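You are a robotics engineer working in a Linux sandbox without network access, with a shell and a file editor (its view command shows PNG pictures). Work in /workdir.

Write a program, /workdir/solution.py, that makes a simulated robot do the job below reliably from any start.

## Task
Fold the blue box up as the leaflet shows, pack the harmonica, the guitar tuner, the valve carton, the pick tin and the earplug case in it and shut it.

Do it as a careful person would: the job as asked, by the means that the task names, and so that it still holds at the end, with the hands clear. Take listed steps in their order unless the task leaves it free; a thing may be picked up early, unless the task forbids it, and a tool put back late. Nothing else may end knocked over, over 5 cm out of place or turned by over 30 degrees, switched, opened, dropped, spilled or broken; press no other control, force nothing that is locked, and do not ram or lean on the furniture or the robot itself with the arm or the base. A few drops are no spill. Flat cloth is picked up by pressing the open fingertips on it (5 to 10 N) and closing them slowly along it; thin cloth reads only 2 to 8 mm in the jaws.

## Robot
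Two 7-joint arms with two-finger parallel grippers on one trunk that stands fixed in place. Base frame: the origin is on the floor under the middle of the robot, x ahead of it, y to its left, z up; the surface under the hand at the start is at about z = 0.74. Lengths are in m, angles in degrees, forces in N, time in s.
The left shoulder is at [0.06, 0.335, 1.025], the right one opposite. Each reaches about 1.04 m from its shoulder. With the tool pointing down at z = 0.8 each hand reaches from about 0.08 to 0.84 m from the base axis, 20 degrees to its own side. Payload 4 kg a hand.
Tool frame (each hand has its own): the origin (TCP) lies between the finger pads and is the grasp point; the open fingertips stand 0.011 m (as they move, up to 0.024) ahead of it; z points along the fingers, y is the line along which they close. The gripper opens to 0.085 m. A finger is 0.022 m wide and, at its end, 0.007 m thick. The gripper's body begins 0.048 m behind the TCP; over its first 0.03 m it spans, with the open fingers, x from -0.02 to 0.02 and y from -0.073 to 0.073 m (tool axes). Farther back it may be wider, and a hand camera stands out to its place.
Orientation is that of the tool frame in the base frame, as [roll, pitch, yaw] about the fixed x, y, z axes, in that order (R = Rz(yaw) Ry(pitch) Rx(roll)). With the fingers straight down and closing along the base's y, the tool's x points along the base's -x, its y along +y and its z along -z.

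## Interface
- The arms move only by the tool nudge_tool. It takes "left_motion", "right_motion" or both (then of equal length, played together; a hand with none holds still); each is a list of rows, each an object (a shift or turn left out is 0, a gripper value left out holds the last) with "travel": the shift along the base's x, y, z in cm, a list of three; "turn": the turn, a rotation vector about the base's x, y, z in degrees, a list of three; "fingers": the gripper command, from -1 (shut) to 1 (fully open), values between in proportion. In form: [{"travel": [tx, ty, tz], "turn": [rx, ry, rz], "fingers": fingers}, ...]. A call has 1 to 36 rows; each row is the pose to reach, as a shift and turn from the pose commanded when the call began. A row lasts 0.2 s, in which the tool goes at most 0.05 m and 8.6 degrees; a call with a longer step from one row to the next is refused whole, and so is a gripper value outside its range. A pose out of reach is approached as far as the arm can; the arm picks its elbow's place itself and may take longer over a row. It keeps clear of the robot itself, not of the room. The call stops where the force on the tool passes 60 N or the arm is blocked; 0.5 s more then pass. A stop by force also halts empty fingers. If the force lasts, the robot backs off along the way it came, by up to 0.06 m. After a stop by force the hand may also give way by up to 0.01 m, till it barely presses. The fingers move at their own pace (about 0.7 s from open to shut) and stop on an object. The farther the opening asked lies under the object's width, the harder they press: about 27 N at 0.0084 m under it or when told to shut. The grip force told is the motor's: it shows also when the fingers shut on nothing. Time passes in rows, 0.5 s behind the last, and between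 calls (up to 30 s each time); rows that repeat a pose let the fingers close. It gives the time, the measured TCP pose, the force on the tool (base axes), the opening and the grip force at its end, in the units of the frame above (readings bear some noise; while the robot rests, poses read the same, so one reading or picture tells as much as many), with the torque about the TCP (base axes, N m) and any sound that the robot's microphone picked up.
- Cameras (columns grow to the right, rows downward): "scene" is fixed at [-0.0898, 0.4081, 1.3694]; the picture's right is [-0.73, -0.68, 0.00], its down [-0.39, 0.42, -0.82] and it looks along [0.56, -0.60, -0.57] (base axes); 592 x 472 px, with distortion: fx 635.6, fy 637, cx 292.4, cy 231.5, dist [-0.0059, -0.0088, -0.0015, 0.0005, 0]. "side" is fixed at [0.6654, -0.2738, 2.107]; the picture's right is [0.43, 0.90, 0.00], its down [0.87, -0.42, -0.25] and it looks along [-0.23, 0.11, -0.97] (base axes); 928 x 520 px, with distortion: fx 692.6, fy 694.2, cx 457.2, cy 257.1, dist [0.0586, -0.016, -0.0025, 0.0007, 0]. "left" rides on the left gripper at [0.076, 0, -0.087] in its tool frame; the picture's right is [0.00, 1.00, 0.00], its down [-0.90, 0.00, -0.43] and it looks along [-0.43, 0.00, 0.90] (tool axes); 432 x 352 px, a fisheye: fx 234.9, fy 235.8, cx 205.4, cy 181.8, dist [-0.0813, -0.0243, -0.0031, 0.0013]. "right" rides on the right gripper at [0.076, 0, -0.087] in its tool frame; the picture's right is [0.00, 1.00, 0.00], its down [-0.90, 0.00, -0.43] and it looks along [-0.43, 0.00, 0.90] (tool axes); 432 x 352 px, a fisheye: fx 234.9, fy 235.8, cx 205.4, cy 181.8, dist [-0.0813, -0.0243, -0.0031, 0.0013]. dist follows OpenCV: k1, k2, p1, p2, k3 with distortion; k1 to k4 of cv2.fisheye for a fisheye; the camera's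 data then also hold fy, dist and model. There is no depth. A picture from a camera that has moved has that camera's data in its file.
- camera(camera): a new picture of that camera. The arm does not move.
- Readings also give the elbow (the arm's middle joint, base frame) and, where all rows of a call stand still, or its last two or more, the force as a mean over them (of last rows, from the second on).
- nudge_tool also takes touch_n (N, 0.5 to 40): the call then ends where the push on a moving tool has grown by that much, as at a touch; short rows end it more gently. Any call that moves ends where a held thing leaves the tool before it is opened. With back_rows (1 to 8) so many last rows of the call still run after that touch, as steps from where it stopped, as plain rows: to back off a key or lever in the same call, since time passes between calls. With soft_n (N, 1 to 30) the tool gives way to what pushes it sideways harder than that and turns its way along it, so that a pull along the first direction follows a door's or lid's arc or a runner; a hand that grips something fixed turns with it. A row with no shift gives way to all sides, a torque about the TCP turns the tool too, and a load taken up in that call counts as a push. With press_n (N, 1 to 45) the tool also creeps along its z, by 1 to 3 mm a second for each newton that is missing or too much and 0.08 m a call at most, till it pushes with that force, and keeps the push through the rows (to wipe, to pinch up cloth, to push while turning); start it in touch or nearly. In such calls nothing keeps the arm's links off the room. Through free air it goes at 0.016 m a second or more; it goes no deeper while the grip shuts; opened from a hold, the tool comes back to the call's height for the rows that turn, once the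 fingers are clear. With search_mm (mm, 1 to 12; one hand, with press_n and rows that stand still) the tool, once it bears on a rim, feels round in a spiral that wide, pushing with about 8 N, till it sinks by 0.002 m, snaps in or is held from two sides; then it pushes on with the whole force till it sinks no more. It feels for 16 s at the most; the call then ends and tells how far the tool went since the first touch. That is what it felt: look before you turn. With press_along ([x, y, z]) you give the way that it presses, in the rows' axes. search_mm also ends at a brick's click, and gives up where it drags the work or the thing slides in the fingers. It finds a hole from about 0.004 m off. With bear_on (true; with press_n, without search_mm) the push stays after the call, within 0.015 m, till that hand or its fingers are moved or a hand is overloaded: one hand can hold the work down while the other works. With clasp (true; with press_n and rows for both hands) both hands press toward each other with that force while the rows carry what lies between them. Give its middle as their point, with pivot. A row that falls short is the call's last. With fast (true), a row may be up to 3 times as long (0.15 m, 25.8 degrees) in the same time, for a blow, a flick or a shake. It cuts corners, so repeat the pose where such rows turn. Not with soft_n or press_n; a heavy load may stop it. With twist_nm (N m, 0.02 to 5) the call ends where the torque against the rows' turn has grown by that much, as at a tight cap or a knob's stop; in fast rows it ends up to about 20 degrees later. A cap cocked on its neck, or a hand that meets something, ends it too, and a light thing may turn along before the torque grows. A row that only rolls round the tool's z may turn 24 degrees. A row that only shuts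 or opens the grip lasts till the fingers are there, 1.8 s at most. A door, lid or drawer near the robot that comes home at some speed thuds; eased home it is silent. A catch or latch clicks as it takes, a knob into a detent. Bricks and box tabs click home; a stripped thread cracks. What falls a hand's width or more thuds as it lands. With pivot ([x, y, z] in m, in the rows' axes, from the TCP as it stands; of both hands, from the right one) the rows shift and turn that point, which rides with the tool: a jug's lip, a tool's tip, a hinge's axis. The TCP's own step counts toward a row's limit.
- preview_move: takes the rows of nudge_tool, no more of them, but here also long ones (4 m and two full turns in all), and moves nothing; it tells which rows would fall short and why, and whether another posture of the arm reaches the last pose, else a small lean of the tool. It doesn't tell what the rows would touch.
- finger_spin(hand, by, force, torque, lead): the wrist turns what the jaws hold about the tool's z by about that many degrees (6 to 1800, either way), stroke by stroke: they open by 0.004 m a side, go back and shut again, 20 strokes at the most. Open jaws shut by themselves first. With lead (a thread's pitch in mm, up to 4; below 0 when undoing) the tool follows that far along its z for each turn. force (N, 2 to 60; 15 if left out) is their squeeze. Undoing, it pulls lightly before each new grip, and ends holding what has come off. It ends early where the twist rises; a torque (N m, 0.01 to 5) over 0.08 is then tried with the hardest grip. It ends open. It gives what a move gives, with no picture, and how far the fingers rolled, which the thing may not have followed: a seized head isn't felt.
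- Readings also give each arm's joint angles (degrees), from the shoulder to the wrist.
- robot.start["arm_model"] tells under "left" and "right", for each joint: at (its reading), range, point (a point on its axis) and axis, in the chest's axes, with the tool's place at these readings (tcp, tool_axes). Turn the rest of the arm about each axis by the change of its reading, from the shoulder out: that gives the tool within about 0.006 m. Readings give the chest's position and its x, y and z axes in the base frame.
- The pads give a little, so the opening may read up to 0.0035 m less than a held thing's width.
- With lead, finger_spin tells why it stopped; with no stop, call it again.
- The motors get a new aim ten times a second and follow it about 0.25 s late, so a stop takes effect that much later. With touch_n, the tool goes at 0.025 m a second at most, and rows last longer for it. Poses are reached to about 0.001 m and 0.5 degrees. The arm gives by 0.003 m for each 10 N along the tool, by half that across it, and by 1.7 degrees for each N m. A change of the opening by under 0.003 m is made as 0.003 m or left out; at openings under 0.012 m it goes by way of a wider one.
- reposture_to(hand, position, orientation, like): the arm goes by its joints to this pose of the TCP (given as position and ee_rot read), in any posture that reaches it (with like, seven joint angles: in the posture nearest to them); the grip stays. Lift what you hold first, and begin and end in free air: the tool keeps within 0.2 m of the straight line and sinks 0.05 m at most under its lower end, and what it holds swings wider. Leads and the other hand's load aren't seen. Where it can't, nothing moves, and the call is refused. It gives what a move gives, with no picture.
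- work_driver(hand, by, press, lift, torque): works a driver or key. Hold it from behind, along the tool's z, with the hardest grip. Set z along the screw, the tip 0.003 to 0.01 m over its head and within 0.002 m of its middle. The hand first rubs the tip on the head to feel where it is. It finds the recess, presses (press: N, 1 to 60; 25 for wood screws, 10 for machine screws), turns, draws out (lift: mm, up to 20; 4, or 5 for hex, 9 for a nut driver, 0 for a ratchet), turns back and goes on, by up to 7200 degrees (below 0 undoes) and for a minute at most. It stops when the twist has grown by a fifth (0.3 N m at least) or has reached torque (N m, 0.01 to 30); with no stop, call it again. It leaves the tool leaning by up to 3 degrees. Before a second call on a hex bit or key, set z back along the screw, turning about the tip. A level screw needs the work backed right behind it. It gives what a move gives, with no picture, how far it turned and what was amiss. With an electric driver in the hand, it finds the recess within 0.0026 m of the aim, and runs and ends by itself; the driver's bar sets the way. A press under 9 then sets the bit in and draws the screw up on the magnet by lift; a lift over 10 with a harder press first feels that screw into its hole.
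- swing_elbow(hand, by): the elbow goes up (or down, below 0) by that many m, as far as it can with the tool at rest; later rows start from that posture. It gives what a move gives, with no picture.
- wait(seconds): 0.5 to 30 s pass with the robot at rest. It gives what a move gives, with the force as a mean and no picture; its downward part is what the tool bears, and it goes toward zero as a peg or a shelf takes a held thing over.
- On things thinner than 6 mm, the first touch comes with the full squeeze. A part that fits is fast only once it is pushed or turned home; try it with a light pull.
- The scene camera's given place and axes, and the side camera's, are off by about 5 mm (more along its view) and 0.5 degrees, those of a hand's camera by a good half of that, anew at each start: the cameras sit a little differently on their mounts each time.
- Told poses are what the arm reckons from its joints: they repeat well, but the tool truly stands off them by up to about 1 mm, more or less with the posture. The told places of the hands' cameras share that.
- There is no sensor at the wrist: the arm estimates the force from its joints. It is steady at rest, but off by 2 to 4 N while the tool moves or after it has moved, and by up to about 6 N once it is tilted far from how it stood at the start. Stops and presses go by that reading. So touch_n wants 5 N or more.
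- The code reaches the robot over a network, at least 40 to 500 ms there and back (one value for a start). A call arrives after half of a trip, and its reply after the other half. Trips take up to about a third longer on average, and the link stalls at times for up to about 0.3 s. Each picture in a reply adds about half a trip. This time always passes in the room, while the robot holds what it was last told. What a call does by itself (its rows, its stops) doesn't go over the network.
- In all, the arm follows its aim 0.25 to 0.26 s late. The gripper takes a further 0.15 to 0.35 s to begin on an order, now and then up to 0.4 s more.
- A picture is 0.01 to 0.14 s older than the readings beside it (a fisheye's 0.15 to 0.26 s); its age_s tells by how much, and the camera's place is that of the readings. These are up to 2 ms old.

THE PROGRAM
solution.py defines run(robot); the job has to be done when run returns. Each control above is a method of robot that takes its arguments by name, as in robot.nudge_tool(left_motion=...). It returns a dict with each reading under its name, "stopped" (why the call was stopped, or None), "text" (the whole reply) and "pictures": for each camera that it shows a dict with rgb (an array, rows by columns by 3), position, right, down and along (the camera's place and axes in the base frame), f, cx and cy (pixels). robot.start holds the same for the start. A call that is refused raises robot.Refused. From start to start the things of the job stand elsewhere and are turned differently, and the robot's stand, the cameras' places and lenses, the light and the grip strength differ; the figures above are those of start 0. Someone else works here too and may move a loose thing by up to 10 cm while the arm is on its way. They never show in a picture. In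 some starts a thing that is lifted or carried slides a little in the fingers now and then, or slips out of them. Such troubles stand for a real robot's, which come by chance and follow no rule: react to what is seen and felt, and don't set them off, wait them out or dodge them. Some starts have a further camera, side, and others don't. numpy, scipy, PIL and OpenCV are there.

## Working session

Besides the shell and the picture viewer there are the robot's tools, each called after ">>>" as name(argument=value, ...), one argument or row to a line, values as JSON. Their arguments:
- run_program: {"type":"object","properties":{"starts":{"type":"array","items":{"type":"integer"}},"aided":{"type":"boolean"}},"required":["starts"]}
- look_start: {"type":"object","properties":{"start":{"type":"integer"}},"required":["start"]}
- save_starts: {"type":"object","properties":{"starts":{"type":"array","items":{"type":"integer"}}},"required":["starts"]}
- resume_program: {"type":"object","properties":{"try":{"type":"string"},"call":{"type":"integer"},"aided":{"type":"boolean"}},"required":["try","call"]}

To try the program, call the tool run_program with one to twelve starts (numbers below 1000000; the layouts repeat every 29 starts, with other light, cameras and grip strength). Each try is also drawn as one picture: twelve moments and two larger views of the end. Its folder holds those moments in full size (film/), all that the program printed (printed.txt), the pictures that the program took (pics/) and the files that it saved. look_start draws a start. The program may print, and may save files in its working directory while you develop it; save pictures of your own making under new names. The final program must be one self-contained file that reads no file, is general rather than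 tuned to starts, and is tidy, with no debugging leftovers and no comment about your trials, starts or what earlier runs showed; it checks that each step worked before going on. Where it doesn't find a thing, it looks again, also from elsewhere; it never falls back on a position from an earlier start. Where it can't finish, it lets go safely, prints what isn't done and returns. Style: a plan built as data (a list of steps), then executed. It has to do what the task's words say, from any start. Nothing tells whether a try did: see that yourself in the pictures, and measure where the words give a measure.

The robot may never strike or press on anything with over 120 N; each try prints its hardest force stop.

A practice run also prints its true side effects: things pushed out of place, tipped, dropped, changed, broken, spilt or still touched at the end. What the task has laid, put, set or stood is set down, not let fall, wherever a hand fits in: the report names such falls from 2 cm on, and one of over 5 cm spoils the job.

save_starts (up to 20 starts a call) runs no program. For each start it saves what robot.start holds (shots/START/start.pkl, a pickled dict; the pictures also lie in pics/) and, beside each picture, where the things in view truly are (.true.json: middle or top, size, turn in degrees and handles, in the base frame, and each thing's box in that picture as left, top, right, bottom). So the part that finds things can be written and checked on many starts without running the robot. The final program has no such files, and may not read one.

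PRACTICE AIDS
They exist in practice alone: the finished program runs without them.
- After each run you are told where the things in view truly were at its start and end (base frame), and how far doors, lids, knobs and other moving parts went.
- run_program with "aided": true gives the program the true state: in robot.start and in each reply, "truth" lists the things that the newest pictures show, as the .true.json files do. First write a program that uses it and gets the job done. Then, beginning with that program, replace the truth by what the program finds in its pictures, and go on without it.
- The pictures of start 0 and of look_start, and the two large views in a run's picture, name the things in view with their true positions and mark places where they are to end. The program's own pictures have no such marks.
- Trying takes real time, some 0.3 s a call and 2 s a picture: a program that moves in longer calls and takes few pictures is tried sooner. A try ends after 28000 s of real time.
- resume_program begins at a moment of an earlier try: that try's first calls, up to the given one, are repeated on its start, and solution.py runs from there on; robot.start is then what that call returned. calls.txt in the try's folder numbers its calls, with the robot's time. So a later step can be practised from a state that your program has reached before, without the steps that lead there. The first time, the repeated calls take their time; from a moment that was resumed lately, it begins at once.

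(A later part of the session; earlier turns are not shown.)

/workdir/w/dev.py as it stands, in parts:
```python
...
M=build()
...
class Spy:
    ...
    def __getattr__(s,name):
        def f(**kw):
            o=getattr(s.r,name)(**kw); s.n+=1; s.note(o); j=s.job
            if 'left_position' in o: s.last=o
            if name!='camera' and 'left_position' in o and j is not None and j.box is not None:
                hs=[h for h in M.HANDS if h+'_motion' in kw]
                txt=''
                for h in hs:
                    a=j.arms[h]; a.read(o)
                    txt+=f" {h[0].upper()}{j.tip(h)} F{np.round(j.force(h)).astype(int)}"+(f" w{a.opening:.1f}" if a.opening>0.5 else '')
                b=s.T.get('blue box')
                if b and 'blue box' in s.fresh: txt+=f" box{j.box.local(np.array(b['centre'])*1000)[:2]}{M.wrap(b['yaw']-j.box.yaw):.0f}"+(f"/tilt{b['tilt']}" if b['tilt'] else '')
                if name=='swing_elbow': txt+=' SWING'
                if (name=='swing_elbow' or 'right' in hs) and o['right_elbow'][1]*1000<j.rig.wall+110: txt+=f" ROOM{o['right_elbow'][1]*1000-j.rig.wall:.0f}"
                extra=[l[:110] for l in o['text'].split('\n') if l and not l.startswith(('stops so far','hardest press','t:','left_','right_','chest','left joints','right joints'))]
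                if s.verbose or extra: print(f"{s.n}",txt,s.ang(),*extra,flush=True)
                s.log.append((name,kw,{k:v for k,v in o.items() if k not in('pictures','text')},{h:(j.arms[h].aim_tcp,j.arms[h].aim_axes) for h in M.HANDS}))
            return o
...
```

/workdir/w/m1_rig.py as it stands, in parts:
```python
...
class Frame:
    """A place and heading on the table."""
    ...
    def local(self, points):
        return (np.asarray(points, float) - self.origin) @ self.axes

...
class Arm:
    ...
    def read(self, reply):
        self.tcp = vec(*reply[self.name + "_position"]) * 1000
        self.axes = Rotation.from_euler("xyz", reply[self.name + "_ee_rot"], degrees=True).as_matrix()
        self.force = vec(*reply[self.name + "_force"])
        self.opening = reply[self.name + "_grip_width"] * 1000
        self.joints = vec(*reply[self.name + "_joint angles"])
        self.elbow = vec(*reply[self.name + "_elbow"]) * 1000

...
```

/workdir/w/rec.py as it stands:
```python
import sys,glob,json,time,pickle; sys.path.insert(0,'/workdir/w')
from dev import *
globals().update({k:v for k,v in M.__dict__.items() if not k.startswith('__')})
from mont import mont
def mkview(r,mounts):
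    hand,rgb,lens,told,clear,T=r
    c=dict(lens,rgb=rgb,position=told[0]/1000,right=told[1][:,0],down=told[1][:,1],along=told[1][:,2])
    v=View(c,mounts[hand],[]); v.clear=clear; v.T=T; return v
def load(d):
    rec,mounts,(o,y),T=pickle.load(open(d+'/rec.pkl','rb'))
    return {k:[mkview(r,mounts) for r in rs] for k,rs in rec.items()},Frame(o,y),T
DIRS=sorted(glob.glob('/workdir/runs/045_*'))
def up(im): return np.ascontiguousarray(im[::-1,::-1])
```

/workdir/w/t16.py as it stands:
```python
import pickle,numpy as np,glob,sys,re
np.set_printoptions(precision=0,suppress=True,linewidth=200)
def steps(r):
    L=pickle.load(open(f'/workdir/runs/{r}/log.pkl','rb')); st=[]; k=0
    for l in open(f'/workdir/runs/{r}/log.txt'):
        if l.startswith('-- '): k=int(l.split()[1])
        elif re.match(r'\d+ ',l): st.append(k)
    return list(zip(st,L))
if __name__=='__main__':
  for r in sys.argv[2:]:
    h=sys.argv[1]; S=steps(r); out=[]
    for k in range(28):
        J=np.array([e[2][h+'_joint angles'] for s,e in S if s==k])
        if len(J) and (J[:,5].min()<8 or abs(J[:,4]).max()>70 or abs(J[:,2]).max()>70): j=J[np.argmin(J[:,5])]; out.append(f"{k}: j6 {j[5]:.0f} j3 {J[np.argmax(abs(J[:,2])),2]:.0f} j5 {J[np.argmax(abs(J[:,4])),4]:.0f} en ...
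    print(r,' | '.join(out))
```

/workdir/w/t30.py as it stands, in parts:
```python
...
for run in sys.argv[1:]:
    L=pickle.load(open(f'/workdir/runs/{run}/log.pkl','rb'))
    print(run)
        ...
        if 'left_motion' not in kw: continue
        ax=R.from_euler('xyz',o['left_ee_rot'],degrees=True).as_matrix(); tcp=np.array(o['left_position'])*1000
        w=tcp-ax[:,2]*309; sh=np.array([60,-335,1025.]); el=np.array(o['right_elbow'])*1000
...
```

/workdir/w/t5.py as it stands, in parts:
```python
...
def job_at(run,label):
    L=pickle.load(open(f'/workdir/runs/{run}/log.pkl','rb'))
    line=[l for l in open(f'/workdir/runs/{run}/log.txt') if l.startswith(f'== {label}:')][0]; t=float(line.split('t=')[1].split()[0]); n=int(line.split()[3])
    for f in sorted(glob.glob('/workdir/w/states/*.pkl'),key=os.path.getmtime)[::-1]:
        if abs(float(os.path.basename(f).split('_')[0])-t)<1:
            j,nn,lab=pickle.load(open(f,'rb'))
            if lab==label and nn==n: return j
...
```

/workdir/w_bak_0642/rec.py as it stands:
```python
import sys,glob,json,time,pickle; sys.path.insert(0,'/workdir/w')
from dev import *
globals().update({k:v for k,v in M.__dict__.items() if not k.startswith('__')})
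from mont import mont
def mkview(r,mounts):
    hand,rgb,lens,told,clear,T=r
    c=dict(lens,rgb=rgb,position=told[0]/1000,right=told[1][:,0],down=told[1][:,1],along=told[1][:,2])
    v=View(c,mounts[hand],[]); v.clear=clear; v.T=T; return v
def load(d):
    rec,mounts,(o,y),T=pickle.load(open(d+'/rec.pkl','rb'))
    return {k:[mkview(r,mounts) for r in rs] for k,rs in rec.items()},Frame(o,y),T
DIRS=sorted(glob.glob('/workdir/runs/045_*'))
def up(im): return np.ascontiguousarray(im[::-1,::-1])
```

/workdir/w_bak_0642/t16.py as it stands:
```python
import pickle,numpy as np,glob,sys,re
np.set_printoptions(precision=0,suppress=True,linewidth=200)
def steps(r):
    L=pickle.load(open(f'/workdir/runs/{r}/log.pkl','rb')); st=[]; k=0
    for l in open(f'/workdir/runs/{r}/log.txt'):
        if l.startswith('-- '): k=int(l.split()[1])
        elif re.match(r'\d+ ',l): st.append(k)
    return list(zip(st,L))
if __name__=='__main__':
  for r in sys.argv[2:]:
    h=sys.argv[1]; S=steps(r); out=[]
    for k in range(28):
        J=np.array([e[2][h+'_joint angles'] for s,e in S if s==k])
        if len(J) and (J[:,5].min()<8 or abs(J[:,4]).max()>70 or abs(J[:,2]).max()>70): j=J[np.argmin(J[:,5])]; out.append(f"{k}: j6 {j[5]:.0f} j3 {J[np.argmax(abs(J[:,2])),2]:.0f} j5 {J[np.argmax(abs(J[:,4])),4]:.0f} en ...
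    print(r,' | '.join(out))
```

```bash
cd /workdir/w; for r in ../runs/065_*; do echo $r fails $(grep -c "!!" $r/log.txt) leaflet $(grep -c LEAFLET $r/log.txt) inspects $(grep -c "^## box" $r/log.txt); grep -v "^[0-9]\|^##\|^==\|^--" $r/log.txt | cut -c1-200; grep -c "out of reach" $r/log.txt; done; for r in 063_start51 063_start54 063_start76 063_start77; do echo $r;  grep -v "^[0-9]\|^##\|^==\|^--" ../runs/$r/log.txt | cut -c1-200; done; python t16.py left 065_start84 065_start43 065_start78 | tail -20
```

```text
../runs/065_start31 fails 0 leaflet 0 inspects 29
0
../runs/065_start33 fails 0 leaflet 0 inspects 29
1
../runs/065_start37 fails 0 leaflet 0 inspects 30
fold up the back wall: the lid stands at 21 degrees
1
../runs/065_start43 fails 0 leaflet 0 inspects 29
3
../runs/065_start78 fails 0 leaflet 0 inspects 29
3
../runs/065_start84 fails 0 leaflet 0 inspects 31
shut the lid: the lid stands at 104 degrees
shut the lid: the lid stands at 104 degrees
6
063_start51
!! Failed: the left hand was stopped: stopped in row 2 (left hand): the held thing left the tool; the commanded pose is now the measured one
roll the inner wall in and lock it: the left hand was stopped: stopped in row 2 (left hand): the held thing left the tool; the commanded pose is now the measured one; the front wall stands at 50 degre
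shut the lid: the lid stands at 120 degrees
063_start54
fold up the near wing: the near wing stands at 70 degrees
fold up the near wing: the near wing stands at 1 degrees
063_start76
fold up the near wing: the near wing stands at 62 degrees
fold up the near wing: the near wing stands at 8 degrees
063_start77
fold up the near wing: the near wing stands at -1 degrees
065_start84 3: j6 2 j3 -39 j5 -8 end [-39.  -8.  38.] | 15: j6 4 j3 -52 j5 -17 end [-25. -17.  45.] | 21: j6 7 j3 -39 j5 -21 end [-26. -17.  46.]
065_start43 0: j6 26 j3 -73 j5 51 end [-19.  -5.  26.] | 3: j6 -8 j3 -44 j5 -17 end [-44. -16.  36.] | 5: j6 7 j3 -34 j5 12 end [-34.  -4.  37.] | 6: j6 8 j3 -35 j5 13 end [-35.  -3.  37.] | 15: j6 1 j3 -52 j5 -21 end [-23. -21.  44.] | 21: j6 -5 j3 -42 j5 -26 end [-24. -23.  40.]
065_start78 3: j6 -12 j3 -36 j5 -24 end [-36. -23.  44.] | 5: j6 -2 j3 -33 j5 -17 end [-33. -16.  49.] | 6: j6 -3 j3 -34 j5 -16 end [-34. -16.  49.] | 15: j6 -0 j3 -54 j5 -28 end [ -9. -28.  47.] | 21: j6 -29 j3 -50 j5 -33 end [-10. -29.  33.] | 26: j6 30 j3 76 j5 -54 end [-41. -28.  32.]
```

```bash
cd /workdir/w && for r in 063_start54 063_start76 063_start77; do echo $r; awk '/^-- 19/,/^== 19/' ../runs/$r/log.txt | sed 's/ bw=[-0-9]*\| fw=[0-9]*\| iw=[0-9]*\| lbe=[0-9]*\| lfe=[0-9]*\| ls=[0-9]*\| rbe=[0-9]*\| rfe=[0-9]*\| rs=[0-9]*\| wt=[0-9]*//g; s/ ns[-0-9].* fwg/ fwg/' | grep -v "^[0-9]*  box" | cut -c1-150; done
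```

```text
063_start54
-- 19 fold up the near wing
297  R[155.6 225.9   8.5] F[0 0 0] box[-0.6 -0.4]0
298  L[-25.1 194.9  12.5] F[ 2  0 -2] box[-0.6 -0.4]0 llw=96
299  L[-24.8 195.3   2.7] F[ 3 -2 22] box[-0.6 -0.4]0 llw=96
300  R[154.8 226.    4. ] F[ 1 -1  1] box[-0.6 -0.4]0 llw=96
301  R[145.8 226.   -1.5] F[12  2  0] box[-1.6  0.6]0 llw=96
302  R[145.8 226.   -1.4] F[17  0  2] box[-1.6  0.6]0 llw=96
303  R[126.  228.2  26.7] F[ 1 -1 -1] box[-4.6 -0.3]1 llw=96 rlw=4
304  R[144.5 227.7  27.3] F[ 0 -1  0] box[-4.6 -0.3]1 llw=96 rlw=4
305  R[155.4 225.    3.1] F[ 2  0 -1] box[-4.6 -0.3]1 llw=96 rlw=4
306  R[145.9 225.8  -1.5] F[13 -1  1] box[-4.6 -0.3]1 llw=96 rlw=4
307  R[145.8 225.8  -1.4] F[18 -1  2] box[-4.6 -0.3]1 llw=96 rlw=4
308  R[126.7 228.2  26.3] F[ 0 -1 -3] box[-4.6 -0.3]1 llw=96 rlw=6
309  R[145.2 227.3  27. ] F[ 0 -1 -2] box[-4.6 -0.3]1 llw=96 rlw=6
310  R[155.1 225.    3.7] F[ 0 -2 -1] box[-4.6 -0.3]1 llw=96 rlw=6
311  R[145.9 225.5  -1.2] F[13 -2 -1] box[-4.6 -0.3]1 llw=96 rlw=6
312  R[129.  227.9  26. ] F[ 2 -1 -2] box[-4.6 -0.3]1 llw=96 rlw=7
313  R[147.7 227.4  26.3] F[ 1 -2 -1] box[-4.6 -0.3]1 llw=96 rlw=7
314  R[155.7 225.4   4.1] F[ 2 -2  0] box[-4.6 -0.3]1 llw=96 rlw=7
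315  R[145.9 225.6  -1.3] F[11 -1  0] box[-4.6 -0.3]1 llw=96 rlw=7
316  R[145.9 225.6  -1.1] F[19 -1  3] box[-4.6 -0.3]1 llw=96 rlw=7
317  R[123.4 228.9  26.9] F[ 1  0 -1] box[-5.6 -0.3]2 llw=96 rlw=6
318  R[141.5 228.5  27.4] F[ 2  0 -1] box[-5.6 -0.3]2 llw=96 rlw=6
319  R[154.8 225.3   3.9] F[ 1 -1 -1] box[-5.6 -0.3]2 llw=96 rlw=6
320  R[145.8 225.3  -1.5] F[ 6 -3  1] box[-5.6 -0.3]2 llw=96 rlw=6
321  R[145.9 225.2  -1.4] F[10 -4  0] box[-5.6 -0.3]2 llw=96 rlw=6
322  R[122.3 226.3  32.7] F[ 1  0 -2] box[-4.6 -0.3]2 llw=96 rlw=6
323  R[ 71.5 225.8   9.4] F[ 1 -1  0] box[-4.6 -0.3]2 llw=96 rlw=6
325  R[123.9 225.7  55.4] F[1 0 0] box[-4.6 -0.3]2 llw=96 rlw=6
326  L[  10.5 -209.5  200.2] F[ 1 -1 -1] box[-4.6 -0.3]2 llw=96 rlw=6
327  R[ 10.6  69.3 220.3] F[ 2  0 -1] box[-4.6 -0.3]2
## box(472,-173,183) err(0.3,0.3,-1.0) out 0.16 0.12 fwg94/96 nw70/6
fold up the near wing: the near wing stands at 70 degrees
332  R[155.2 226.4   8.9] F[ 2 -1  0] box[-0.2  0. ]1 rlw=6
333  L[-25.4 195.2  13. ] F[ 1  0 -1] box[-0.2  0. ]1 llw=96 rlw=6
334  L[-25.  195.2   2.7] F[ 2  0 21] box[-0.2  0. ]1 llw=96 rlw=6
335  R[124.  226.2  31.7] F[ 3 -1 -1] box[-0.2  0. ]1 llw=96 rlw=6
336  R[ 71.6 225.4   9.2] F[1 0 0] box[-0.2  0. ]1 llw=96 rlw=6
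338  R[123.6 225.3  55.5] F[ 0 -1 -1] box[-0.2  0. ]1 llw=96 rlw=6
339  L[  10.3 -210.1  199.9] F[ 2 -1 -1] box[-0.2  0. ]1 llw=96 rlw=6
340  R[ 10.7  69.2 220.3] F[ 1  0 -4] box[-0.2  0. ]1
## box(472,-173,184) err(0.5,0.3,-0.1) out 0.11 0.06 fwg95/96 nw1/6
fold up the near wing: the near wing stands at 1 degrees
345  R[155.4 225.4   8.9] F[2 0 0] box[-0.4  0.1]0 rlw=6
346  L[-24.8 195.6  13.3] F[2 1 0] box[-0.4  0.1]0 llw=96 rlw=6
347  L[-24.9 195.6   2.9] F[ 1 -2 20] box[-0.4  0.1]0 llw=96 rlw=6
348  R[155.2 225.4   4. ] F[ 1 -1  1] box[-0.4  0.1]0 llw=96 rlw=6
349  R[146.3 226.2  -0.4] F[14  1  5] box[-0.4  0.1]0 llw=96 rlw=6
350  R[135.1 226.8  24.6] F[ 8 -1 -1] box[-1.4  0.2]0 llw=96 rlw=40
351  R[153.7 226.4  24.7] F[ 1 -2 -1] box[-1.4  0.2]0 llw=96 rlw=16
352  R[155.5 224.8   4.3] F[ 1 -2 -2] box[-1.4  0.2]0 llw=96 rlw=16
353  R[143.3 226.1  -0.3] F[5 0 2] box[-1.4  0.2]0 llw=96 rlw=16
354  R[143.2 226.1  -0.3] F[9 0 4] box[-1.4  0.2]0 llw=96 rlw=16
355  R[124.4 225.7  30.7] F[ 6 -2 -2] box[-1.4  0.2]0 llw=96 rlw=59
356  R[ 70.4 225.1  11.3] F[ 2 -1  3] box[-1.4  0.2]0 llw=96 rlw=163
358  R[123.7 225.7  55.7] F[ 2 -1 -1] box[-1.4  0.2]0 llw=96 rlw=99
359  L[   9.5 -209.7  200.5] F[-1  0 -2] box[-1.4  0.2]0 llw=96 rlw=99
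360  R[ 10.1  69.1 220.3] F[ 3  0 -3] box[-1.4  0.2]0
## box(473,-172,184) err(0.5,-0.4,-0.1) out 0.13 0.06 fwg95/96 nw102/99
== 19: call 364 t=877 wall=961
063_start76
-- 19 fold up the near wing
293  R[155.1 227.9   7.8] F[-1 -2  0] box[-1.1 -0.3]1
294  L[-24.6 195.3  13.5] F[-2  1 -3] box[-1.1 -0.3]1 llw=97
295  L[-24.5 195.4   2.7] F[ 1 -1 19] box[-1.1 -0.3]1 llw=97
296  R[154.6 226.5   3. ] F[ 0 -1  1] box[-1.1 -0.3]1 llw=97
297  R[145.1 227.8  -0.1] F[12  0  5] box[-1.1 -0.3]1 llw=97
298  R[142.9 228.1  -0.1] F[13  0  7] box[-3.1 -0.3]1 llw=97
299  R[142.  228.3  -0.1] F[11  0  3] box[-3.1 -0.3]1 llw=97
300  R[139.1 228.9   0.1] F[12 -1  5] box[-4.1 -1.3]1 llw=97
301  R[137.7 229.1  -0.1] F[15  1  5] box[-5.1 -1.2]2 llw=97
302  R[127.6 229.5  26.6] F[14 -1  4] box[-5.1 -1.2]2 llw=97 rlw=34
303  R[145.3 230.6  26.6] F[ 0 -1  1] box[-5.1 -1.2]2 llw=97 rlw=12
304  R[154.2 226.9   2.7] F[-1 -1  0] box[-5.1 -1.2]2 llw=97 rlw=12
305  R[143.4 227.4   0.1] F[ 5 -1  7] box[-5.1 -1.2]2 llw=97 rlw=12
306  R[121.6 227.6  32. ] F[ 0 -1  0] box[-5.1 -1.2]2 llw=97 rlw=12
307  R[ 71.  227.1   8.9] F[-1 -1  0] box[-5.1 -1.2]2 llw=97 rlw=12
309  R[122.7 226.7  55.2] F[ 0 -2  0] box[-4.1 -1.3]2 llw=97 rlw=12
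310  L[  10.2 -210.2  199.6] F[-1  2 -4] box[-4.1 -2.3]2 llw=97 rlw=12
311  R[  9.9  70.7 219.7] F[-2 -1  0] box[-4.1 -2.3]2
## box(499,-181,183) err(0.4,0.5,-0.3) out 0.15 0.09 fwg95/97 nw62/12
fold up the near wing: the near wing stands at 62 degrees
316  R[153.5 225.7   7.8] F[-1 -1 -1] box[-0.3 -0.8]0 rlw=12
317  L[-25.4 195.5  13.2] F[-1  2 -3] box[-0.3 -0.8]0 llw=97 rlw=12
318  L[-24.9 195.1   3.3] F[ 0 -1 19] box[-0.3 -0.8]0 llw=97 rlw=12
319  R[123.7 226.5  30.4] F[ 0 -1  1] box[-0.3 -0.8]0 llw=97 rlw=12
320  R[ 71.  227.4   8.3] F[-2 -1 -1] box[-0.3 -0.8]0 llw=97 rlw=12
322  R[122.7 226.9  54.2] F[-2  0  0] box[-0.3  0.2]0 llw=97 rlw=12
323  L[  10.1 -209.9  200.1] F[ 0  2 -3] box[-0.3 -0.8]0 llw=97 rlw=12
324  R[  9.5  70.7 219.1] F[-1  0  2] box[-0.3 -0.8]0
## box(498,-181,183) err(0.6,0.5,-0.1) out 0.10 0.05 fwg95/97 nw8/12
fold up the near wing: the near wing stands at 8 degrees
329  R[153.4 226.6   8.4] F[-1 -1  1] box[-0.6 -0.7]0 rlw=12
330  L[-24.9 194.8  12.9] F[-2  1 -3] box[-0.6 -0.7]0 llw=97 rlw=12
331  L[-24.8 195.1   3.2] F[ 0 -1 19] box[-0.6 -0.7]0 llw=97 rlw=12
332  R[154.2 226.3   3.2] F[-1 -2  1] box[-0.6 -0.7]0 llw=97 rlw=12
333  R[143.9 227.3  -0.2] F[10 -1  5] box[-1.6 -0.6]0 llw=97 rlw=11
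334  R[141.6 228.1  -0.1] F[11  0  4] box[-2.6 -0.6]0 llw=97 rlw=11
335  R[140.7 228.4  -0.2] F[11  0  4] box[-2.6 -0.6]1 llw=97 rlw=11
336  R[139.3 228.6  -0.2] F[14  0  5] box[-3.6 -0.5]1 llw=97 rlw=11
337  R[124.6 228.9  26. ] F[ 6 -3  1] box[-3.6 -0.5]1 llw=97 rlw=50
338  R[142.3 229.5  26. ] F[-2 -1 -1] box[-3.6 -0.5]1 llw=97 rlw=22
339  R[154.3 226.6   3.6] F[-3 -2 -2] box[-3.6 -0.5]1 llw=97 rlw=22
340  R[142.3 227.3  -0. ] F[ 2 -1  6] box[-3.6 -0.5]1 llw=97 rlw=22
341  R[138.2 228.2  -0.1] F[ 0 -1  4] box[-3.6 -0.5]1 llw=96 rlw=22
342  R[136.7 228.1  -0. ] F[4 0 5] box[-3.6 -0.5]1 llw=96 rlw=22
343  R[121.5 227.2  30.7] F[ 4  0 -1] box[-3.6 -0.5]1 llw=96 rlw=56
344  R[ 69.3 226.4  10.9] F[-1 -2  4] box[-3.6 -0.5]1 llw=96 rlw=161
346  R[122.3 226.1  55. ] F[-1 -1  0] box[-3.6 -0.5]1 llw=96 rlw=98
347  L[  10.4 -210.4  199.5] F[-1  1 -3] box[-3.6 -0.5]1 llw=96 rlw=98
348  R[  9.   70.5 219.5] F[-1  2  0] box[-3.6 -0.5]1
## box(501,-180,183) err(0.2,0.4,-0.3) out 0.12 0.05 fwg95/96 nw101/98
== 19: call 352 t=929 wall=955
063_start77
-- 19 fold up the near wing
301  R[154.7 226.    7.8] F[ 2 -1  1] box[-0.7  0.2]0
302  L[-25.8 195.1  13.9] F[ 0  0 -1] box[-0.7  0.2]0 llw=98
303  L[-26.2 195.6   3.8] F[-1 -2 23] box[-0.7  0.2]0 llw=98
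304  R[153.8 225.5   3.3] F[ 2 -1  2] box[-0.7  0.2]0 llw=98
305  R[146.7 226.   -2.2] F[17 -1  5] box[-0.7  0.2]0 llw=98
306  R[128.1 227.4  25.9] F[ 1 -1 -1] box[-2.7  0.3]1 llw=97
307  R[146.2 227.1  25.2] F[ 1 -2  1] box[-2.7  0.3]1 llw=97
308  R[154.5 225.9   3.1] F[ 2 -2  2] box[-2.7  0.3]1 llw=97
309  R[147.  226.1  -2.1] F[17 -3  3] box[-2.7  0.3]1 llw=97
310  R[127.4 227.4  25.6] F[ 2 -1  1] box[-3.7  0.4]1 llw=97
311  R[144.7 226.8  25.2] F[ 0 -2  2] box[-3.7  0.4]1 llw=97
312  R[154.6 225.5   3.1] F[ 2 -2  3] box[-3.7  0.4]1 llw=97
313  R[146.9 225.4  -2. ] F[17 -3  4] box[-3.7  0.4]1 llw=97
314  R[127.8 227.4  26.3] F[ 3 -2 -1] box[-3.7  0.4]1 llw=97
315  R[145.4 227.3  25.9] F[ 0 -1  1] box[-3.7  0.4]1 llw=97
316  R[154.5 226.    3. ] F[ 1 -1  2] box[-3.7  0.4]1 llw=97
317  R[147.  225.8  -2. ] F[18  0  5] box[-2.7  0.3]1 llw=97
318  R[127.9 227.2  25.7] F[ 2 -2  1] box[-3.7  0.4]1 llw=97 rlw=1
319  R[146.4 227.2  25.2] F[0 1 1] box[-3.7  0.4]1 llw=97 rlw=1
320  R[154.9 225.    3. ] F[0 0 2] box[-3.7  0.4]1 llw=97 rlw=1
321  R[147.  225.1  -2.5] F[10 -3  2] box[-3.7  0.4]1 llw=97 rlw=1
322  R[121.7 226.2  31.2] F[ 4 -2  1] box[-3.7  0.4]1 llw=97 rlw=1
323  R[ 70.7 226.    8.7] F[ 2 -2  3] box[-3.7  0.4]1 llw=97 rlw=1
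325  R[122.7 224.9  55.1] F[ 1 -1  0] box[-3.7  0.4]1 llw=97 rlw=1
326  L[   9.  -209.8  199.4] F[ 0 -1  1] box[-3.7 -0.6]1 llw=97 rlw=1
327  R[  9.5  69.3 220.1] F[ 1 -2  0] box[-3.7 -0.6]1
## box(517,-154,184) err(1.0,0.2,-0.0) out 0.14 0.06 fwg96/97 nw-1/1
fold up the near wing: the near wing stands at -1 degrees
332  R[154.3 225.6   8. ] F[ 3 -1  1] box[-0.9 -0.5]-0 rlw=1
333  L[-25.2 194.9  13.3] F[0 0 0] box[-0.9 -0.5]-0 llw=97 rlw=1
334  L[-25.7 195.4   3.5] F[-1 -1 24] box[-0.9 -0.5]-0 llw=97 rlw=1
335  R[154.1 225.5   3.5] F[ 2 -1  3] box[-0.9 -0.5]-0 llw=97 rlw=1
336  R[146.7 225.6  -0.5] F[17 -2  9] box[-0.9  0.5]-0 llw=97
337  R[136.4 226.5  24.5] F[16 -1  2] box[-2.9 -0.4]-0 llw=97 rlw=34
338  R[153.9 225.8  23.9] F[ 0 -2  2] box[-2.9 -0.4]-0 llw=97 rlw=11
339  R[153.9 225.3   3. ] F[ 1 -1  1] box[-2.9 -0.4]-0 llw=97 rlw=11
340  R[142.7 226.2  -0.5] F[ 7 -4  9] box[-2.9 -0.4]-0 llw=97 rlw=11
341  R[125.6 226.2  29.9] F[ 6 -1 -1] box[-2.9 -0.4]-0 llw=97 rlw=54
342  R[ 69.8 225.4  10.6] F[ 3 -2  6] box[-2.9 -0.4]-0 llw=97 rlw=164
344  R[122.3 225.4  55. ] F[ 0 -2  0] box[-1.9 -0.4]-0 llw=97 rlw=99
345  L[   8.9 -210.2  199.9] F[ 0 -1  0] box[-1.9 -0.4]-0 llw=97 rlw=99
346  R[  9.8  69.2 219.3] F[ 1 -2  0] box[-1.9 -0.4]-0
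## box(518,-153,184) err(1.1,-0.1,-0.1) out 0.16 0.07 fwg96/97 nw102/99
== 19: call 350 t=849 wall=882
```

```bash
cd /workdir/w && cat rp.py; for r in 065_start84 063_start51; do echo $r; awk '/^-- 28/,/^== 28/' ../runs/$r/log.txt | sed 's/ fw=[0-9]*\| iw=[0-9]*\| lbe=[0-9]*\| lfe=[0-9]*\| ls=[0-9]*\| rbe=[0-9]*\| rfe=[0-9]*\| rs=[0-9]*\| wt=[0-9]*//g; s/ ns[-0-9].* fwg/ fwg/' | grep -v "^[0-9]*  box" | cut -c1-170; done; awk '/^-- 15/,/^== 15/' ../runs/063_start51/log.txt | sed 's/ lbe=[0-9]*\| ls=[0-9]*\| rbe=[0-9]*\| rs=[0-9]*//g'| cut -c1-200 | head -20
```

```text
"""replays the pictures of a fresh run as Views"""
from rec import *
from PIL import Image
import re,os
ST=pickle.load(open('/workdir/shots/1/start.pkl','rb'))
def entries(r):
    L=pickle.load(open(f'/workdir/runs/{r}/log.pkl','rb')); ns=[]; k=0
    for l in open(f'/workdir/runs/{r}/log.txt'):
        if l.startswith('-- '): k=int(l.split()[1])
        elif re.match(r'\d+ ',l): ns.append((int(l.split()[0]),k))
    return {n:(k,e) for (n,k),e in zip(ns,L)}
def pictures(r,steps=None,hand=None):
    E=entries(r); arms={h:Arm(h,ST) for h in HANDS}; T={}
    fs={int(os.path.basename(f).split('_')[0]):f for f in glob.glob(f'/workdir/runs/{r}/pics/*_left.png')+glob.glob(f'/workdir/runs/{r}/pics/*_right.png')}
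    cams=[int(l.split()[0]) for l in open(f'/workdir/runs/{r}/calls.txt') if l.split()[3]=='camera']
    fs=dict(zip(cams,[fs[n] for n in sorted(fs) if n]))
    for n in sorted(fs):
        if n-1 not in E: continue
        k,e=E[n-1]; h=fs[n].split('_')[-1][:-4]
        for m in (n-1,n+1):
            if m in E:
                for x in E[m][1][2].get('truth',[]):
                    if m<n or x['name'] not in T: T[x['name']]=x
        if steps is not None and k not in steps or hand and h!=hand: continue
        for a in arms.values(): a.read(e[2])
        c=json.load(open(fs[n][:-4]+'.json')); c['rgb']=np.array(Image.open(fs[n]).convert('RGB'))
        yield n,k,h,c,arms[h].finger_balls()+arms[OTHER[h]].balls(),dict(T),arms[h].opening
def final_truth(r):
    T={}
    for n,(k,e) in sorted(entries(r).items()):
        for x in e[2].get('truth',[]): T.setdefault(x['name'],x)
    return T
RUNS=[os.path.basename(r) for r in sorted(glob.glob('/workdir/runs/05[68]_*'))]
if __name__=='__main__':
    for r in RUNS:
        T=final_truth(r); l=T['box leaflet']; F=Frame(np.array(l['centre'])*1000,l['yaw']+90); F=F.moved((-96.5,0))
        print(r,F.origin[:2],F.yaw,[(n[:3],*F.local(np.array(T[n]['centre'])*1000)[:2].round().astype(int).tolist()) for n in THINGS if n in T and F.local(np.array(T[n]['centre'])*1000)[0]>-130],len(list(pictures(r,[0]))))
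065_start84
-- 28 shut the lid
504  L[ -0.5 -88.2  42.6] F[ 1 -2  0] box[-0.7 -0.5]1
505  R[  0.5 280.4  92.3] F[ 0 -1  0] box[-0.7 -0.5]1 lf=46 rlw=99
506  R[  0.5 -16.5 125.2] F[-1  1  1] box[-0.7 -1.5]1 llw=98 lid=57 lf=46 rlw=99
507  L[ -0.6 -80.4 157.5] F[ 0  1 -2] box[-0.7 -1.5]1 llw=98 lid=56 lf=46 rlw=99
508  L[ -1.1 -76.1 125. ] F[ 0 -1  0] box[-0.7 -1.5]1 llw=98 lid=58 lf=57 rlw=99
509  R[ -0.3 115.6  41.4] F[-1  1 -1] box[-0.7 -1.5]1 bw=90 lid=58 lf=58
510  R[-0.3 92.2 41.2] F[-1  1 -1] box[-0.7 -1.5]1 bw=90 lid=58 lf=58 rlw=99
511  L[ -1.  -74.7  63.5] F[ 1 -7  1] box[-0.7 -1.5]-0 bw=88 lid=79 lf=97
512  R[ 0.3 99.4 75. ] F[-1  1  1] box[-0.7  1.5]1 bw=86 lid=80 lf=93
513  R[-0.2 10.2 81.4] F[0 1 0] box[-0.7  1.5]1 llw=98 lid=80 lf=93 rlw=99
514  L[ -0.2 -77.   63.6] F[ 1 -1 -1] R[ 0.2 10.1 69.5] F[-2  0  3] box[-0.7  1.5]1 bw=87 lid=84 lf=92 rlw=98
515  L[  -0.8 -106.7   68.6] F[ 1 -1 -2] box[-0.7  1.5]1 bw=87 lid=84 lf=92 rlw=98
516  R[ 0.3  8.9 58.9] F[0 0 2] box[-0.7  1.5]1 bw=88 lid=90 lf=88 rlw=98
517  R[-0.2  8.  54.7] F[-1  2  1] box[-0.7  1.5]1 bw=88 lid=93 lf=85 rlw=98
519  R[-0.3  7.6 79.9] F[ 0  1 -1] box[-0.7  1.5]1 bw=88 llw=97 lid=94 lf=85
520  L[   9.7 -210.9  200.6] F[0 1 0] box[-0.7  1.5]1 bw=88 llw=97 lid=94 lf=85 rlw=98
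521  R[  9.4  70.6 264.6] F[-1 -1 -1] box[-0.7  1.5]1 bw=88 lid=94 lf=85
## box(456,-176,182) err(1.2,-0.1,-0.5) out 0.13 0.07 fwg97/97 nw99/98 flap88/85 bw90/88 lid104/94
shut the lid: the lid stands at 104 degrees
526  R[ 0.5 11.  81. ] F[-1  1  0] box[-1.2  0.1]0 bw=88 llw=97 lid=94 lf=85 rlw=98
527  L[   8.3 -215.1  200.4] F[0 0 0] R[ 0.4 10.9 68.1] F[-1  0  0] box[-1.2  0.1]0 bw=88 llw=97 lid=94 lf=85 rlw=98
528  L[   8.6 -245.3  204.2] F[ 0 -1  0] box[-1.2  0.1]0 bw=88 llw=97 lid=94 lf=85 rlw=98
529  R[-0.2  9.  58. ] F[0 0 1] box[-1.2  0.1]0 bw=88 llw=97 lid=94 lf=85 rlw=98
530  R[ 0.2  7.9 54.1] F[0 0 1] box[-1.2  0.1]0 bw=88 llw=97 lid=94 lf=85 rlw=98
532  R[-0.3  7.6 80.1] F[ 0  1 -1] box[-1.2  0.1]0 bw=88 llw=97 lid=94 lf=85 rlw=98
533  L[   9.3 -210.1  200.5] F[0 0 0] box[-1.2  0.1]0 bw=88 llw=97 lid=94 lf=85 rlw=98
534  R[ 10.3  70.9 264.7] F[ 0  1 -1] box[-1.2  0.1]0 bw=88 lid=94 lf=85
## box(456,-177,181) err(1.1,1.4,-0.6) out 0.11 0.10 fwg97/97 nw99/98 flap88/85 bw91/88 lid104/94
shut the lid: the lid stands at 104 degrees
539  R[ 0.6 10.8 81.1] F[-1  0  0] box[-1.1 -1.4]1 bw=88 llw=97 lid=94 lf=85 rlw=98
540  L[   9.8 -215.7  200.3] F[ 0  0 -1] R[ 0.2 10.4 68. ] F[0 0 0] box[-1.1 -1.4]1 bw=88 llw=97 lid=94 lf=85 rlw=98
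541  L[   9.7 -245.1  204.8] F[ 0  0 -1] box[-1.1 -1.4]1 bw=88 llw=97 lid=94 lf=85 rlw=98
542  R[ 0.2  8.9 58.1] F[-1  1 -1] box[-1.1 -1.4]1 bw=88 llw=97 lid=94 lf=85 rlw=98
543  R[ 0.5  7.8 54.2] F[-1  1  0] box[-1.1 -1.4]1 bw=88 llw=97 lid=94 lf=85 rlw=98
545  R[ 0.2  7.9 79.9] F[-1  0 -1] box[-1.1 -1.4]1 bw=88 llw=97 lid=94 lf=84 rlw=98
546  L[   9.4 -210.   200.4] F[ 0  1 -1] box[-1.1 -1.4]1 bw=88 llw=97 lid=94 lf=84 rlw=98
547  R[ 10.5  70.9 264.4] F[-1  0  1] box[-1.1 -1.4]1 bw=88 lid=94 lf=84
## box(456,-179,181) err(1.3,3.0,-0.8) out 0.09 0.13 fwg97/97 nw99/98 flap88/84 bw93/88 lid96/94
== 28: call 551 t=1278 wall=1237 bw=88 lid=94 lf=84
063_start51
-- 28 shut the lid
506  L[ -0.8 -87.6  42. ] F[ 0  1 -3] box[-1.2 -0.2]0
507  R[  0.5 278.9  93.2] F[-3 -2  2] box[-1.2 -0.2]0 lf=46 rlw=97
508  R[  0.  -17.8 125.8] F[-3  2  1] box[-1.2 -2.2]0 llw=97 lid=56 lf=46 rlw=97
509  L[ -0.3 -79.9 157.2] F[ 1 -1 -1] box[-1.2 -2.2]0 llw=97 lid=56 lf=46 rlw=97
510  L[ -0.8 -76.6 124.8] F[ 2  0 -1] box[-1.2 -2.2]0 llw=97 lid=58 lf=56 rlw=97
511  R[  0.2 115.7  42.2] F[0 0 1] box[-1.2 -2.2]0 bw=90 lid=58 lf=56
512  R[ 0.1 91.6 42.1] F[0 1 1] box[-1.2 -2.2]0 bw=90 lid=58 lf=56 rlw=97
513  L[ -1.1 -75.2  63.6] F[ 1 -4 -1] box[-1.2 -2.2]0 bw=88 lid=78 lf=96
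514  R[-0.2 98.8 75.3] F[ 0  0 -3] box[-1.2  0.8]0 bw=86 lid=80 lf=93
515  R[ 0.3  9.8 82. ] F[-1 -1  1] box[-1.2  0.8]0 llw=97 lid=80 lf=93 rlw=97
516  L[ -0.8 -76.7  63.9] F[ 2  2 -4] R[-0.7  9.7 70.4] F[-3 -1  4] box[-1.2  0.8]0 bw=87 llw=97 lid=83 lf=93
517  L[  -0.3 -107.6   67.9] F[ 0  1 -3] box[-1.2  0.8]0 bw=87 llw=97 lid=83 lf=93
518  R[ 0.3  8.6 59.2] F[-1 -1  1] box[-1.2  0.8]0 bw=87 lid=90 lf=88 rlw=96
519  R[ 0.1  7.1 55. ] F[-2  0  1] box[-1.2  0.8]0 bw=88 lid=92 lf=86 rlw=96
521  R[ 0.6  7.6 79.6] F[-2 -1 -2] box[-1.2  0.8]0 bw=88 lid=93 lf=86 rlw=96
522  L[   9.  -210.7  200.2] F[ 1  2 -3] box[-1.2  0.8]0 bw=88 llw=97 lid=93 lf=86 rlw=96
523  R[ 10.3  70.1 264.9] F[-2 -3 -1] box[-1.2  0.8]0 bw=88 lid=93 lf=86
## box(501,-175,180) err(0.9,0.4,-0.5) out 0.13 0.06 fwg96/97 nw97/96 flap88/86 bw89/88 lid120/93
shut the lid: the lid stands at 120 degrees
528  R[ 0.   9.8 81.7] F[-3 -1  2] box[-0.9 -0.4]0 bw=88 llw=97 lid=93 lf=86 rlw=96
529  L[   9.9 -215.8  200.3] F[ 2  3 -2] R[-0.4 10.5 68.7] F[-2 -1  0] box[-0.9 -0.4]0 bw=88 llw=97 lid=93 lf=86 rlw=96
530  L[   9.8 -246.   204.5] F[ 2  0 -3] box[-0.9 -0.4]0 bw=88 llw=97 lid=93 lf=86 rlw=96
531  R[ 0.1  8.5 58.8] F[-1 -1  1] box[-0.9 -0.4]0 bw=88 llw=97 lid=93 lf=86 rlw=96
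532  R[ 0.4  6.9 54.9] F[-2 -1  0] box[-0.9 -0.4]0 bw=88 llw=97 lid=93 lf=86 rlw=96
534  R[-0.   7.9 80. ] F[-2 -2 -3] box[-0.9 -0.4]0 bw=88 llw=97 lid=93 lf=86 rlw=96
535  L[   9.5 -210.3  199.4] F[ 2  2 -2] box[-0.9 -0.4]0 bw=88 llw=97 lid=93 lf=86 rlw=96
536  R[ 10.5  70.6 264.4] F[-2 -3  0] box[-0.9 -0.4]0 bw=88 lid=93 lf=86
## box(501,-177,180) err(1.1,1.7,-0.5) out 0.10 0.08 fwg96/97 nw97/96 flap88/86 bw91/88 lid96/93
== 28: call 540 t=1200 wall=1255 bw=88 lid=93 lf=86
-- 15 roll the inner wall in and lock it
218  R[ 0.5 30.9 12.3] F[-3 -2  1] box[-0.3  0.3]1 fw=42 iw=90 lfe=86 rfe=86
219  L[   0.1 -121.    77.1] F[ 0  0 -2] w84.8 box[-0.3  0.3]1 fw=42 iw=90 lfe=86 rfe=86 wt=8
220  R[ 0.5 30.7  2.3] F[-4 -1 38] box[-0.3  0.3]1 fw=42 iw=90 lfe=86 rfe=86 wt=8
221  L[  0.3 -96.6  51.8] F[ 1  0 -3] w84.8 box[-0.3  0.3]1 fw=42 iw=90 lfe=86 rfe=86 wt=8
222  L[ -0.1 -54.2  69.2] F[ 1 -2 -2] w85.3 box[-0.3  0.3]1 fw=84 iw=90 lfe=89 rfe=89 wt=8
223  L[  0.2 -65.3  50.9] F[ 1  1 -4] w45.6 box[-0.3  0.3]1 fw=85 iw=90 lfe=89 rfe=89 wt=8
224  L[  0.6 -64.6  46.7] F[ 0  0 -2] w41.2 box[-0.3  0.3]1 fw=87 iw=95 lfe=89 rfe=89 wt=9
225  L[ -0.6 -65.1  40.4] F[ 1 -1  1] w36.0 box[-0.3  0.3]1 fw=88 iw=110 lfe=89 rfe=89 wt=10
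226  L[  0.7 -68.6  32.1] F[ 1  1 -1] w27.6 box[-0.3  0.3]1 fw=90 iw=128 lfe=90 rfe=90 wt=12 stopped in row 2 (left hand): the held thing left the tool; the commanded pose is now the measured one
!! Failed: the left hand was stopped: stopped in row 2 (left hand): the held thing left the tool; the commanded pose is now the measured one
227  L[   9.2 -209.5  200.2] F[ 0  2 -2] box[-0.3  0.3]1 fw=49 iw=91 lfe=86 rfe=86
228  R[  9.1  69.2 218.7] F[ 0 -1 -2] box[-0.3  0.3]1 fw=49 iw=91 lfe=86 rfe=86 wt=8
229  box[-0.3  0.3]1 fw=49 iw=91 lfe=86 rfe=86 wt=8
231  box[-0.3  0.3]1 fw=49 iw=91 lfe=86 rfe=86 wt=8
## box(497,-171,179) err(1.0,-0.2,-0.3) out 0.07 0.06 ns88/87 fs86/86 fbe86/86 nbe88/88 ffe85/86 nfe84/86 iw99/91 fw50/49
roll the inner wall in and lock it: the left hand was stopped: stopped in row 2 (left hand): the held thing left the tool; the commanded pose is now the measured one; the front wall stands at 50 degre
233  R[-1.  29.5 11.6] F[-2 -2  0] box[-0.6  0.5]1 fw=49 iw=91 lfe=86 rfe=86
234  L[  -0.3 -118.7   82.6] F[ 1  1 -3] w85.3 box[-0.6  0.5]1 fw=49 iw=91 lfe=86 rfe=86 wt=8
235  R[-1.1 29.7  2.6] F[-4 -2 41] box[-0.6  0.5]1 fw=49 iw=91 lfe=86 rfe=86 wt=8
```

```bash
cd /workdir/w && cat > t32.py <<'E'
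from dev import *
import re
from scipy.spatial.transform import Rotation as R
for run in sys.argv[1:]:
    L=pickle.load(open(f'/workdir/runs/{run}/log.pkl','rb')); txt=open(f'/workdir/runs/{run}/log.txt').read()
    lines=[l for l in txt.split('\n') if re.match(r'\d+ ',l)]
    part=txt[txt.index('-- 19'):]; prev=re.findall(r'## box\((\d+),(-\d+),(\d+)\)',txt[:txt.index('-- 19')])[-1]; F=M.Frame((int(prev[0]),int(prev[1]),740),int(prev[2]))
    n0=int(part.split('\n')[1].split()[0]); i0=[int(l.split()[0]) for l in lines].index(n0)
    print(run)
    for i in range(i0+2,i0+14):
        o=L[i][2]; ax=R.from_euler('xyz',o['left_ee_rot'],degrees=True).as_matrix(); tip=np.array(o['left_position'])*1000+ax[:,2]*24.2
        print(lines[i][:62].ljust(62),'L',F.local(tip),np.array(o['left_force'])@F.axes)
E
python t32.py 063_start54 063_start76 063_start30
```

```text
063_start54
299  L[-24.8 195.3   2.7] F[ 3 -2 22] box[-0.6 -0.4]0 lbe=87 l L [-24.7 195.8   2.7] [ 2.9 -2.  21.6]
300  R[154.8 226.    4. ] F[ 1 -1  1] box[-0.6 -0.4]0 lbe=87 l L [-24.7 195.8   2.7] [ 3.1 -2.3 22. ]
301  R[145.8 226.   -1.5] F[12  2  0] box[-1.6  0.6]0 lbe=87 l L [-26.  196.    2.8] [ 1.4 -0.8 21.1]
302  R[145.8 226.   -1.4] F[17  0  2] box[-1.6  0.6]0 lbe=87 l L [-26.1 196.    2.8] [ 1.  -0.6 21. ]
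303  R[126.  228.2  26.7] F[ 1 -1 -1] box[-4.6 -0.3]1 lbe=87 l L [-30.  195.1   2.9] [-2.1  0.1 19.8]
304  R[144.5 227.7  27.3] F[ 0 -1  0] box[-4.6 -0.3]1 lbe=87 l L [-30.  195.1   2.9] [-1.9  0.1 20.5]
305  R[155.4 225.    3.1] F[ 2  0 -1] box[-4.6 -0.3]1 lbe=87 l L [-30.  195.1   2.9] [-1.7 -0.3 20.8]
306  R[145.9 225.8  -1.5] F[13 -1  1] box[-4.6 -0.3]1 lbe=87 l L [-30.  195.1   2.9] [-2.   0.2 20.4]
307  R[145.8 225.8  -1.4] F[18 -1  2] box[-4.6 -0.3]1 lbe=87 l L [-29.9 195.1   2.9] [-2.   0.1 20.3]
308  R[126.7 228.2  26.3] F[ 0 -1 -3] box[-4.6 -0.3]1 lbe=87 l L [-31.  194.9   3. ] [-3.1  0.3 19.5]
309  R[145.2 227.3  27. ] F[ 0 -1 -2] box[-4.6 -0.3]1 lbe=87 l L [-31.  194.9   2.9] [-3.   0.1 19.7]
310  R[155.1 225.    3.7] F[ 0 -2 -1] box[-4.6 -0.3]1 lbe=87 l L [-30.9 194.9   2.9] [-2.9 -0.2 19.8]
063_start76
295  L[-24.5 195.4   2.7] F[ 1 -1 19] box[-1.1 -0.3]1 lbe=86 l L [-26.  195.5   2.8] [ 0.6 -0.5 19.4]
296  R[154.6 226.5   3. ] F[ 0 -1  1] box[-1.1 -0.3]1 lbe=86 l L [-26.1 195.5   2.8] [ 0.6 -0.6 19.9]
297  R[145.1 227.8  -0.1] F[12  0  5] box[-1.1 -0.3]1 lbe=86 l L [-27.5 195.4   3.1] [-0.9  0.3 18.8]
298  R[142.9 228.1  -0.1] F[13  0  7] box[-3.1 -0.3]1 lbe=86 l L [-29.5 195.1   3.1] [-3.   0.7 17.8]
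299  R[142.  228.3  -0.1] F[11  0  3] box[-3.1 -0.3]1 lbe=86 l L [-30.2 195.    3.3] [-4.2  0.7 17.7]
300  R[139.1 228.9   0.1] F[12 -1  5] box[-4.1 -1.3]1 lbe=86 l L [-32.5 194.3   3.2] [-6.   1.7 16.5]
301  R[137.7 229.1  -0.1] F[15  1  5] box[-5.1 -1.2]2 lbe=86 l L [-33.7 194.2   3.3] [-7.4  1.7 16.6]
302  R[127.6 229.5  26.6] F[14 -1  4] box[-5.1 -1.2]2 lbe=86 l L [-35.2 193.9   3.2] [-8.8  2.7 16.6]
303  R[145.3 230.6  26.6] F[ 0 -1  1] box[-5.1 -1.2]2 lbe=86 l L [-35.2 193.9   3.2] [-8.6  2.  16.6]
304  R[154.2 226.9   2.7] F[-1 -1  0] box[-5.1 -1.2]2 lbe=86 l L [-35.2 193.9   3.2] [-8.3  1.7 17.1]
305  R[143.4 227.4   0.1] F[ 5 -1  7] box[-5.1 -1.2]2 lbe=86 l L [-35.1 193.9   3.2] [-8.4  2.3 16.7]
306  R[121.6 227.6  32. ] F[ 0 -1  0] box[-5.1 -1.2]2 lbe=86 l L [-35.  193.9   3.2] [-8.2  1.9 17. ]
063_start30
303  L[-25.6 195.1   4.8] F[-1 -2 22] box[0.7 0.6]0 lbe=87 llw L [-24.7 195.5   4.8] [-1.3 -1.8 22.3]
304  R[155.3 226.5   3.1] F[-1 -1  1] box[0.7 0.6]0 lbe=87 llw L [-24.7 195.5   4.8] [-1.2 -1.8 22.6]
305  R[147.  226.8  -0.2] F[12  0  7] box[-0.3  0.7]0 lbe=87 l L [-25.9 195.3   5. ] [-3.1 -0.6 22. ]
306  R[128.8 228.5  25.1] F[-1  0  0] box[-1.4 -0.3]0 lbe=87 l L [-28.  195.4   4.9] [-4.3 -0.4 22.2]
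307  R[146.9 229.3  24.6] F[ 0 -1  0] box[-1.4 -0.3]0 lbe=87 l L [-28.  195.4   4.9] [-4.4 -0.4 22.1]
308  R[155.9 226.2   3.5] F[0 0 1] box[-1.4 -0.3]0 lbe=87 llw= L [-28.  195.4   4.9] [-4.2 -0.4 22. ]
309  R[144.7 226.9  -0.2] F[11 -1  7] box[-1.4 -0.3]0 lbe=87 l L [-28.  195.4   4.9] [-4.6 -0.1 21.7]
310  R[144.6 226.8  -0.3] F[14  0  8] box[-1.4 -0.3]0 lbe=87 l L [-28.  195.4   4.9] [-4.8  0.2 21.7]
311  R[125.7 228.9  25.2] F[-2 -1  1] box[-1.3  0.7]1 lbe=87 l L [-29.7 195.1   4.9] [-5.7 -0.  21.7]
312  R[144.6 229.6  25.6] F[-1 -2  1] box[-1.3  0.7]1 lbe=87 l L [-29.7 195.1   4.9] [-6.   0.3 21.5]
313  R[155.4 226.1   3.8] F[-1  1  1] box[-1.3  0.7]1 lbe=87 l L [-29.7 195.1   4.9] [-5.6 -0.  21.9]
314  R[142.6 226.9  -0.2] F[ 7 -1  6] box[-1.3  0.7]1 lbe=87 l L [-29.7 195.1   5. ] [-6.   0.4 21.3]
```

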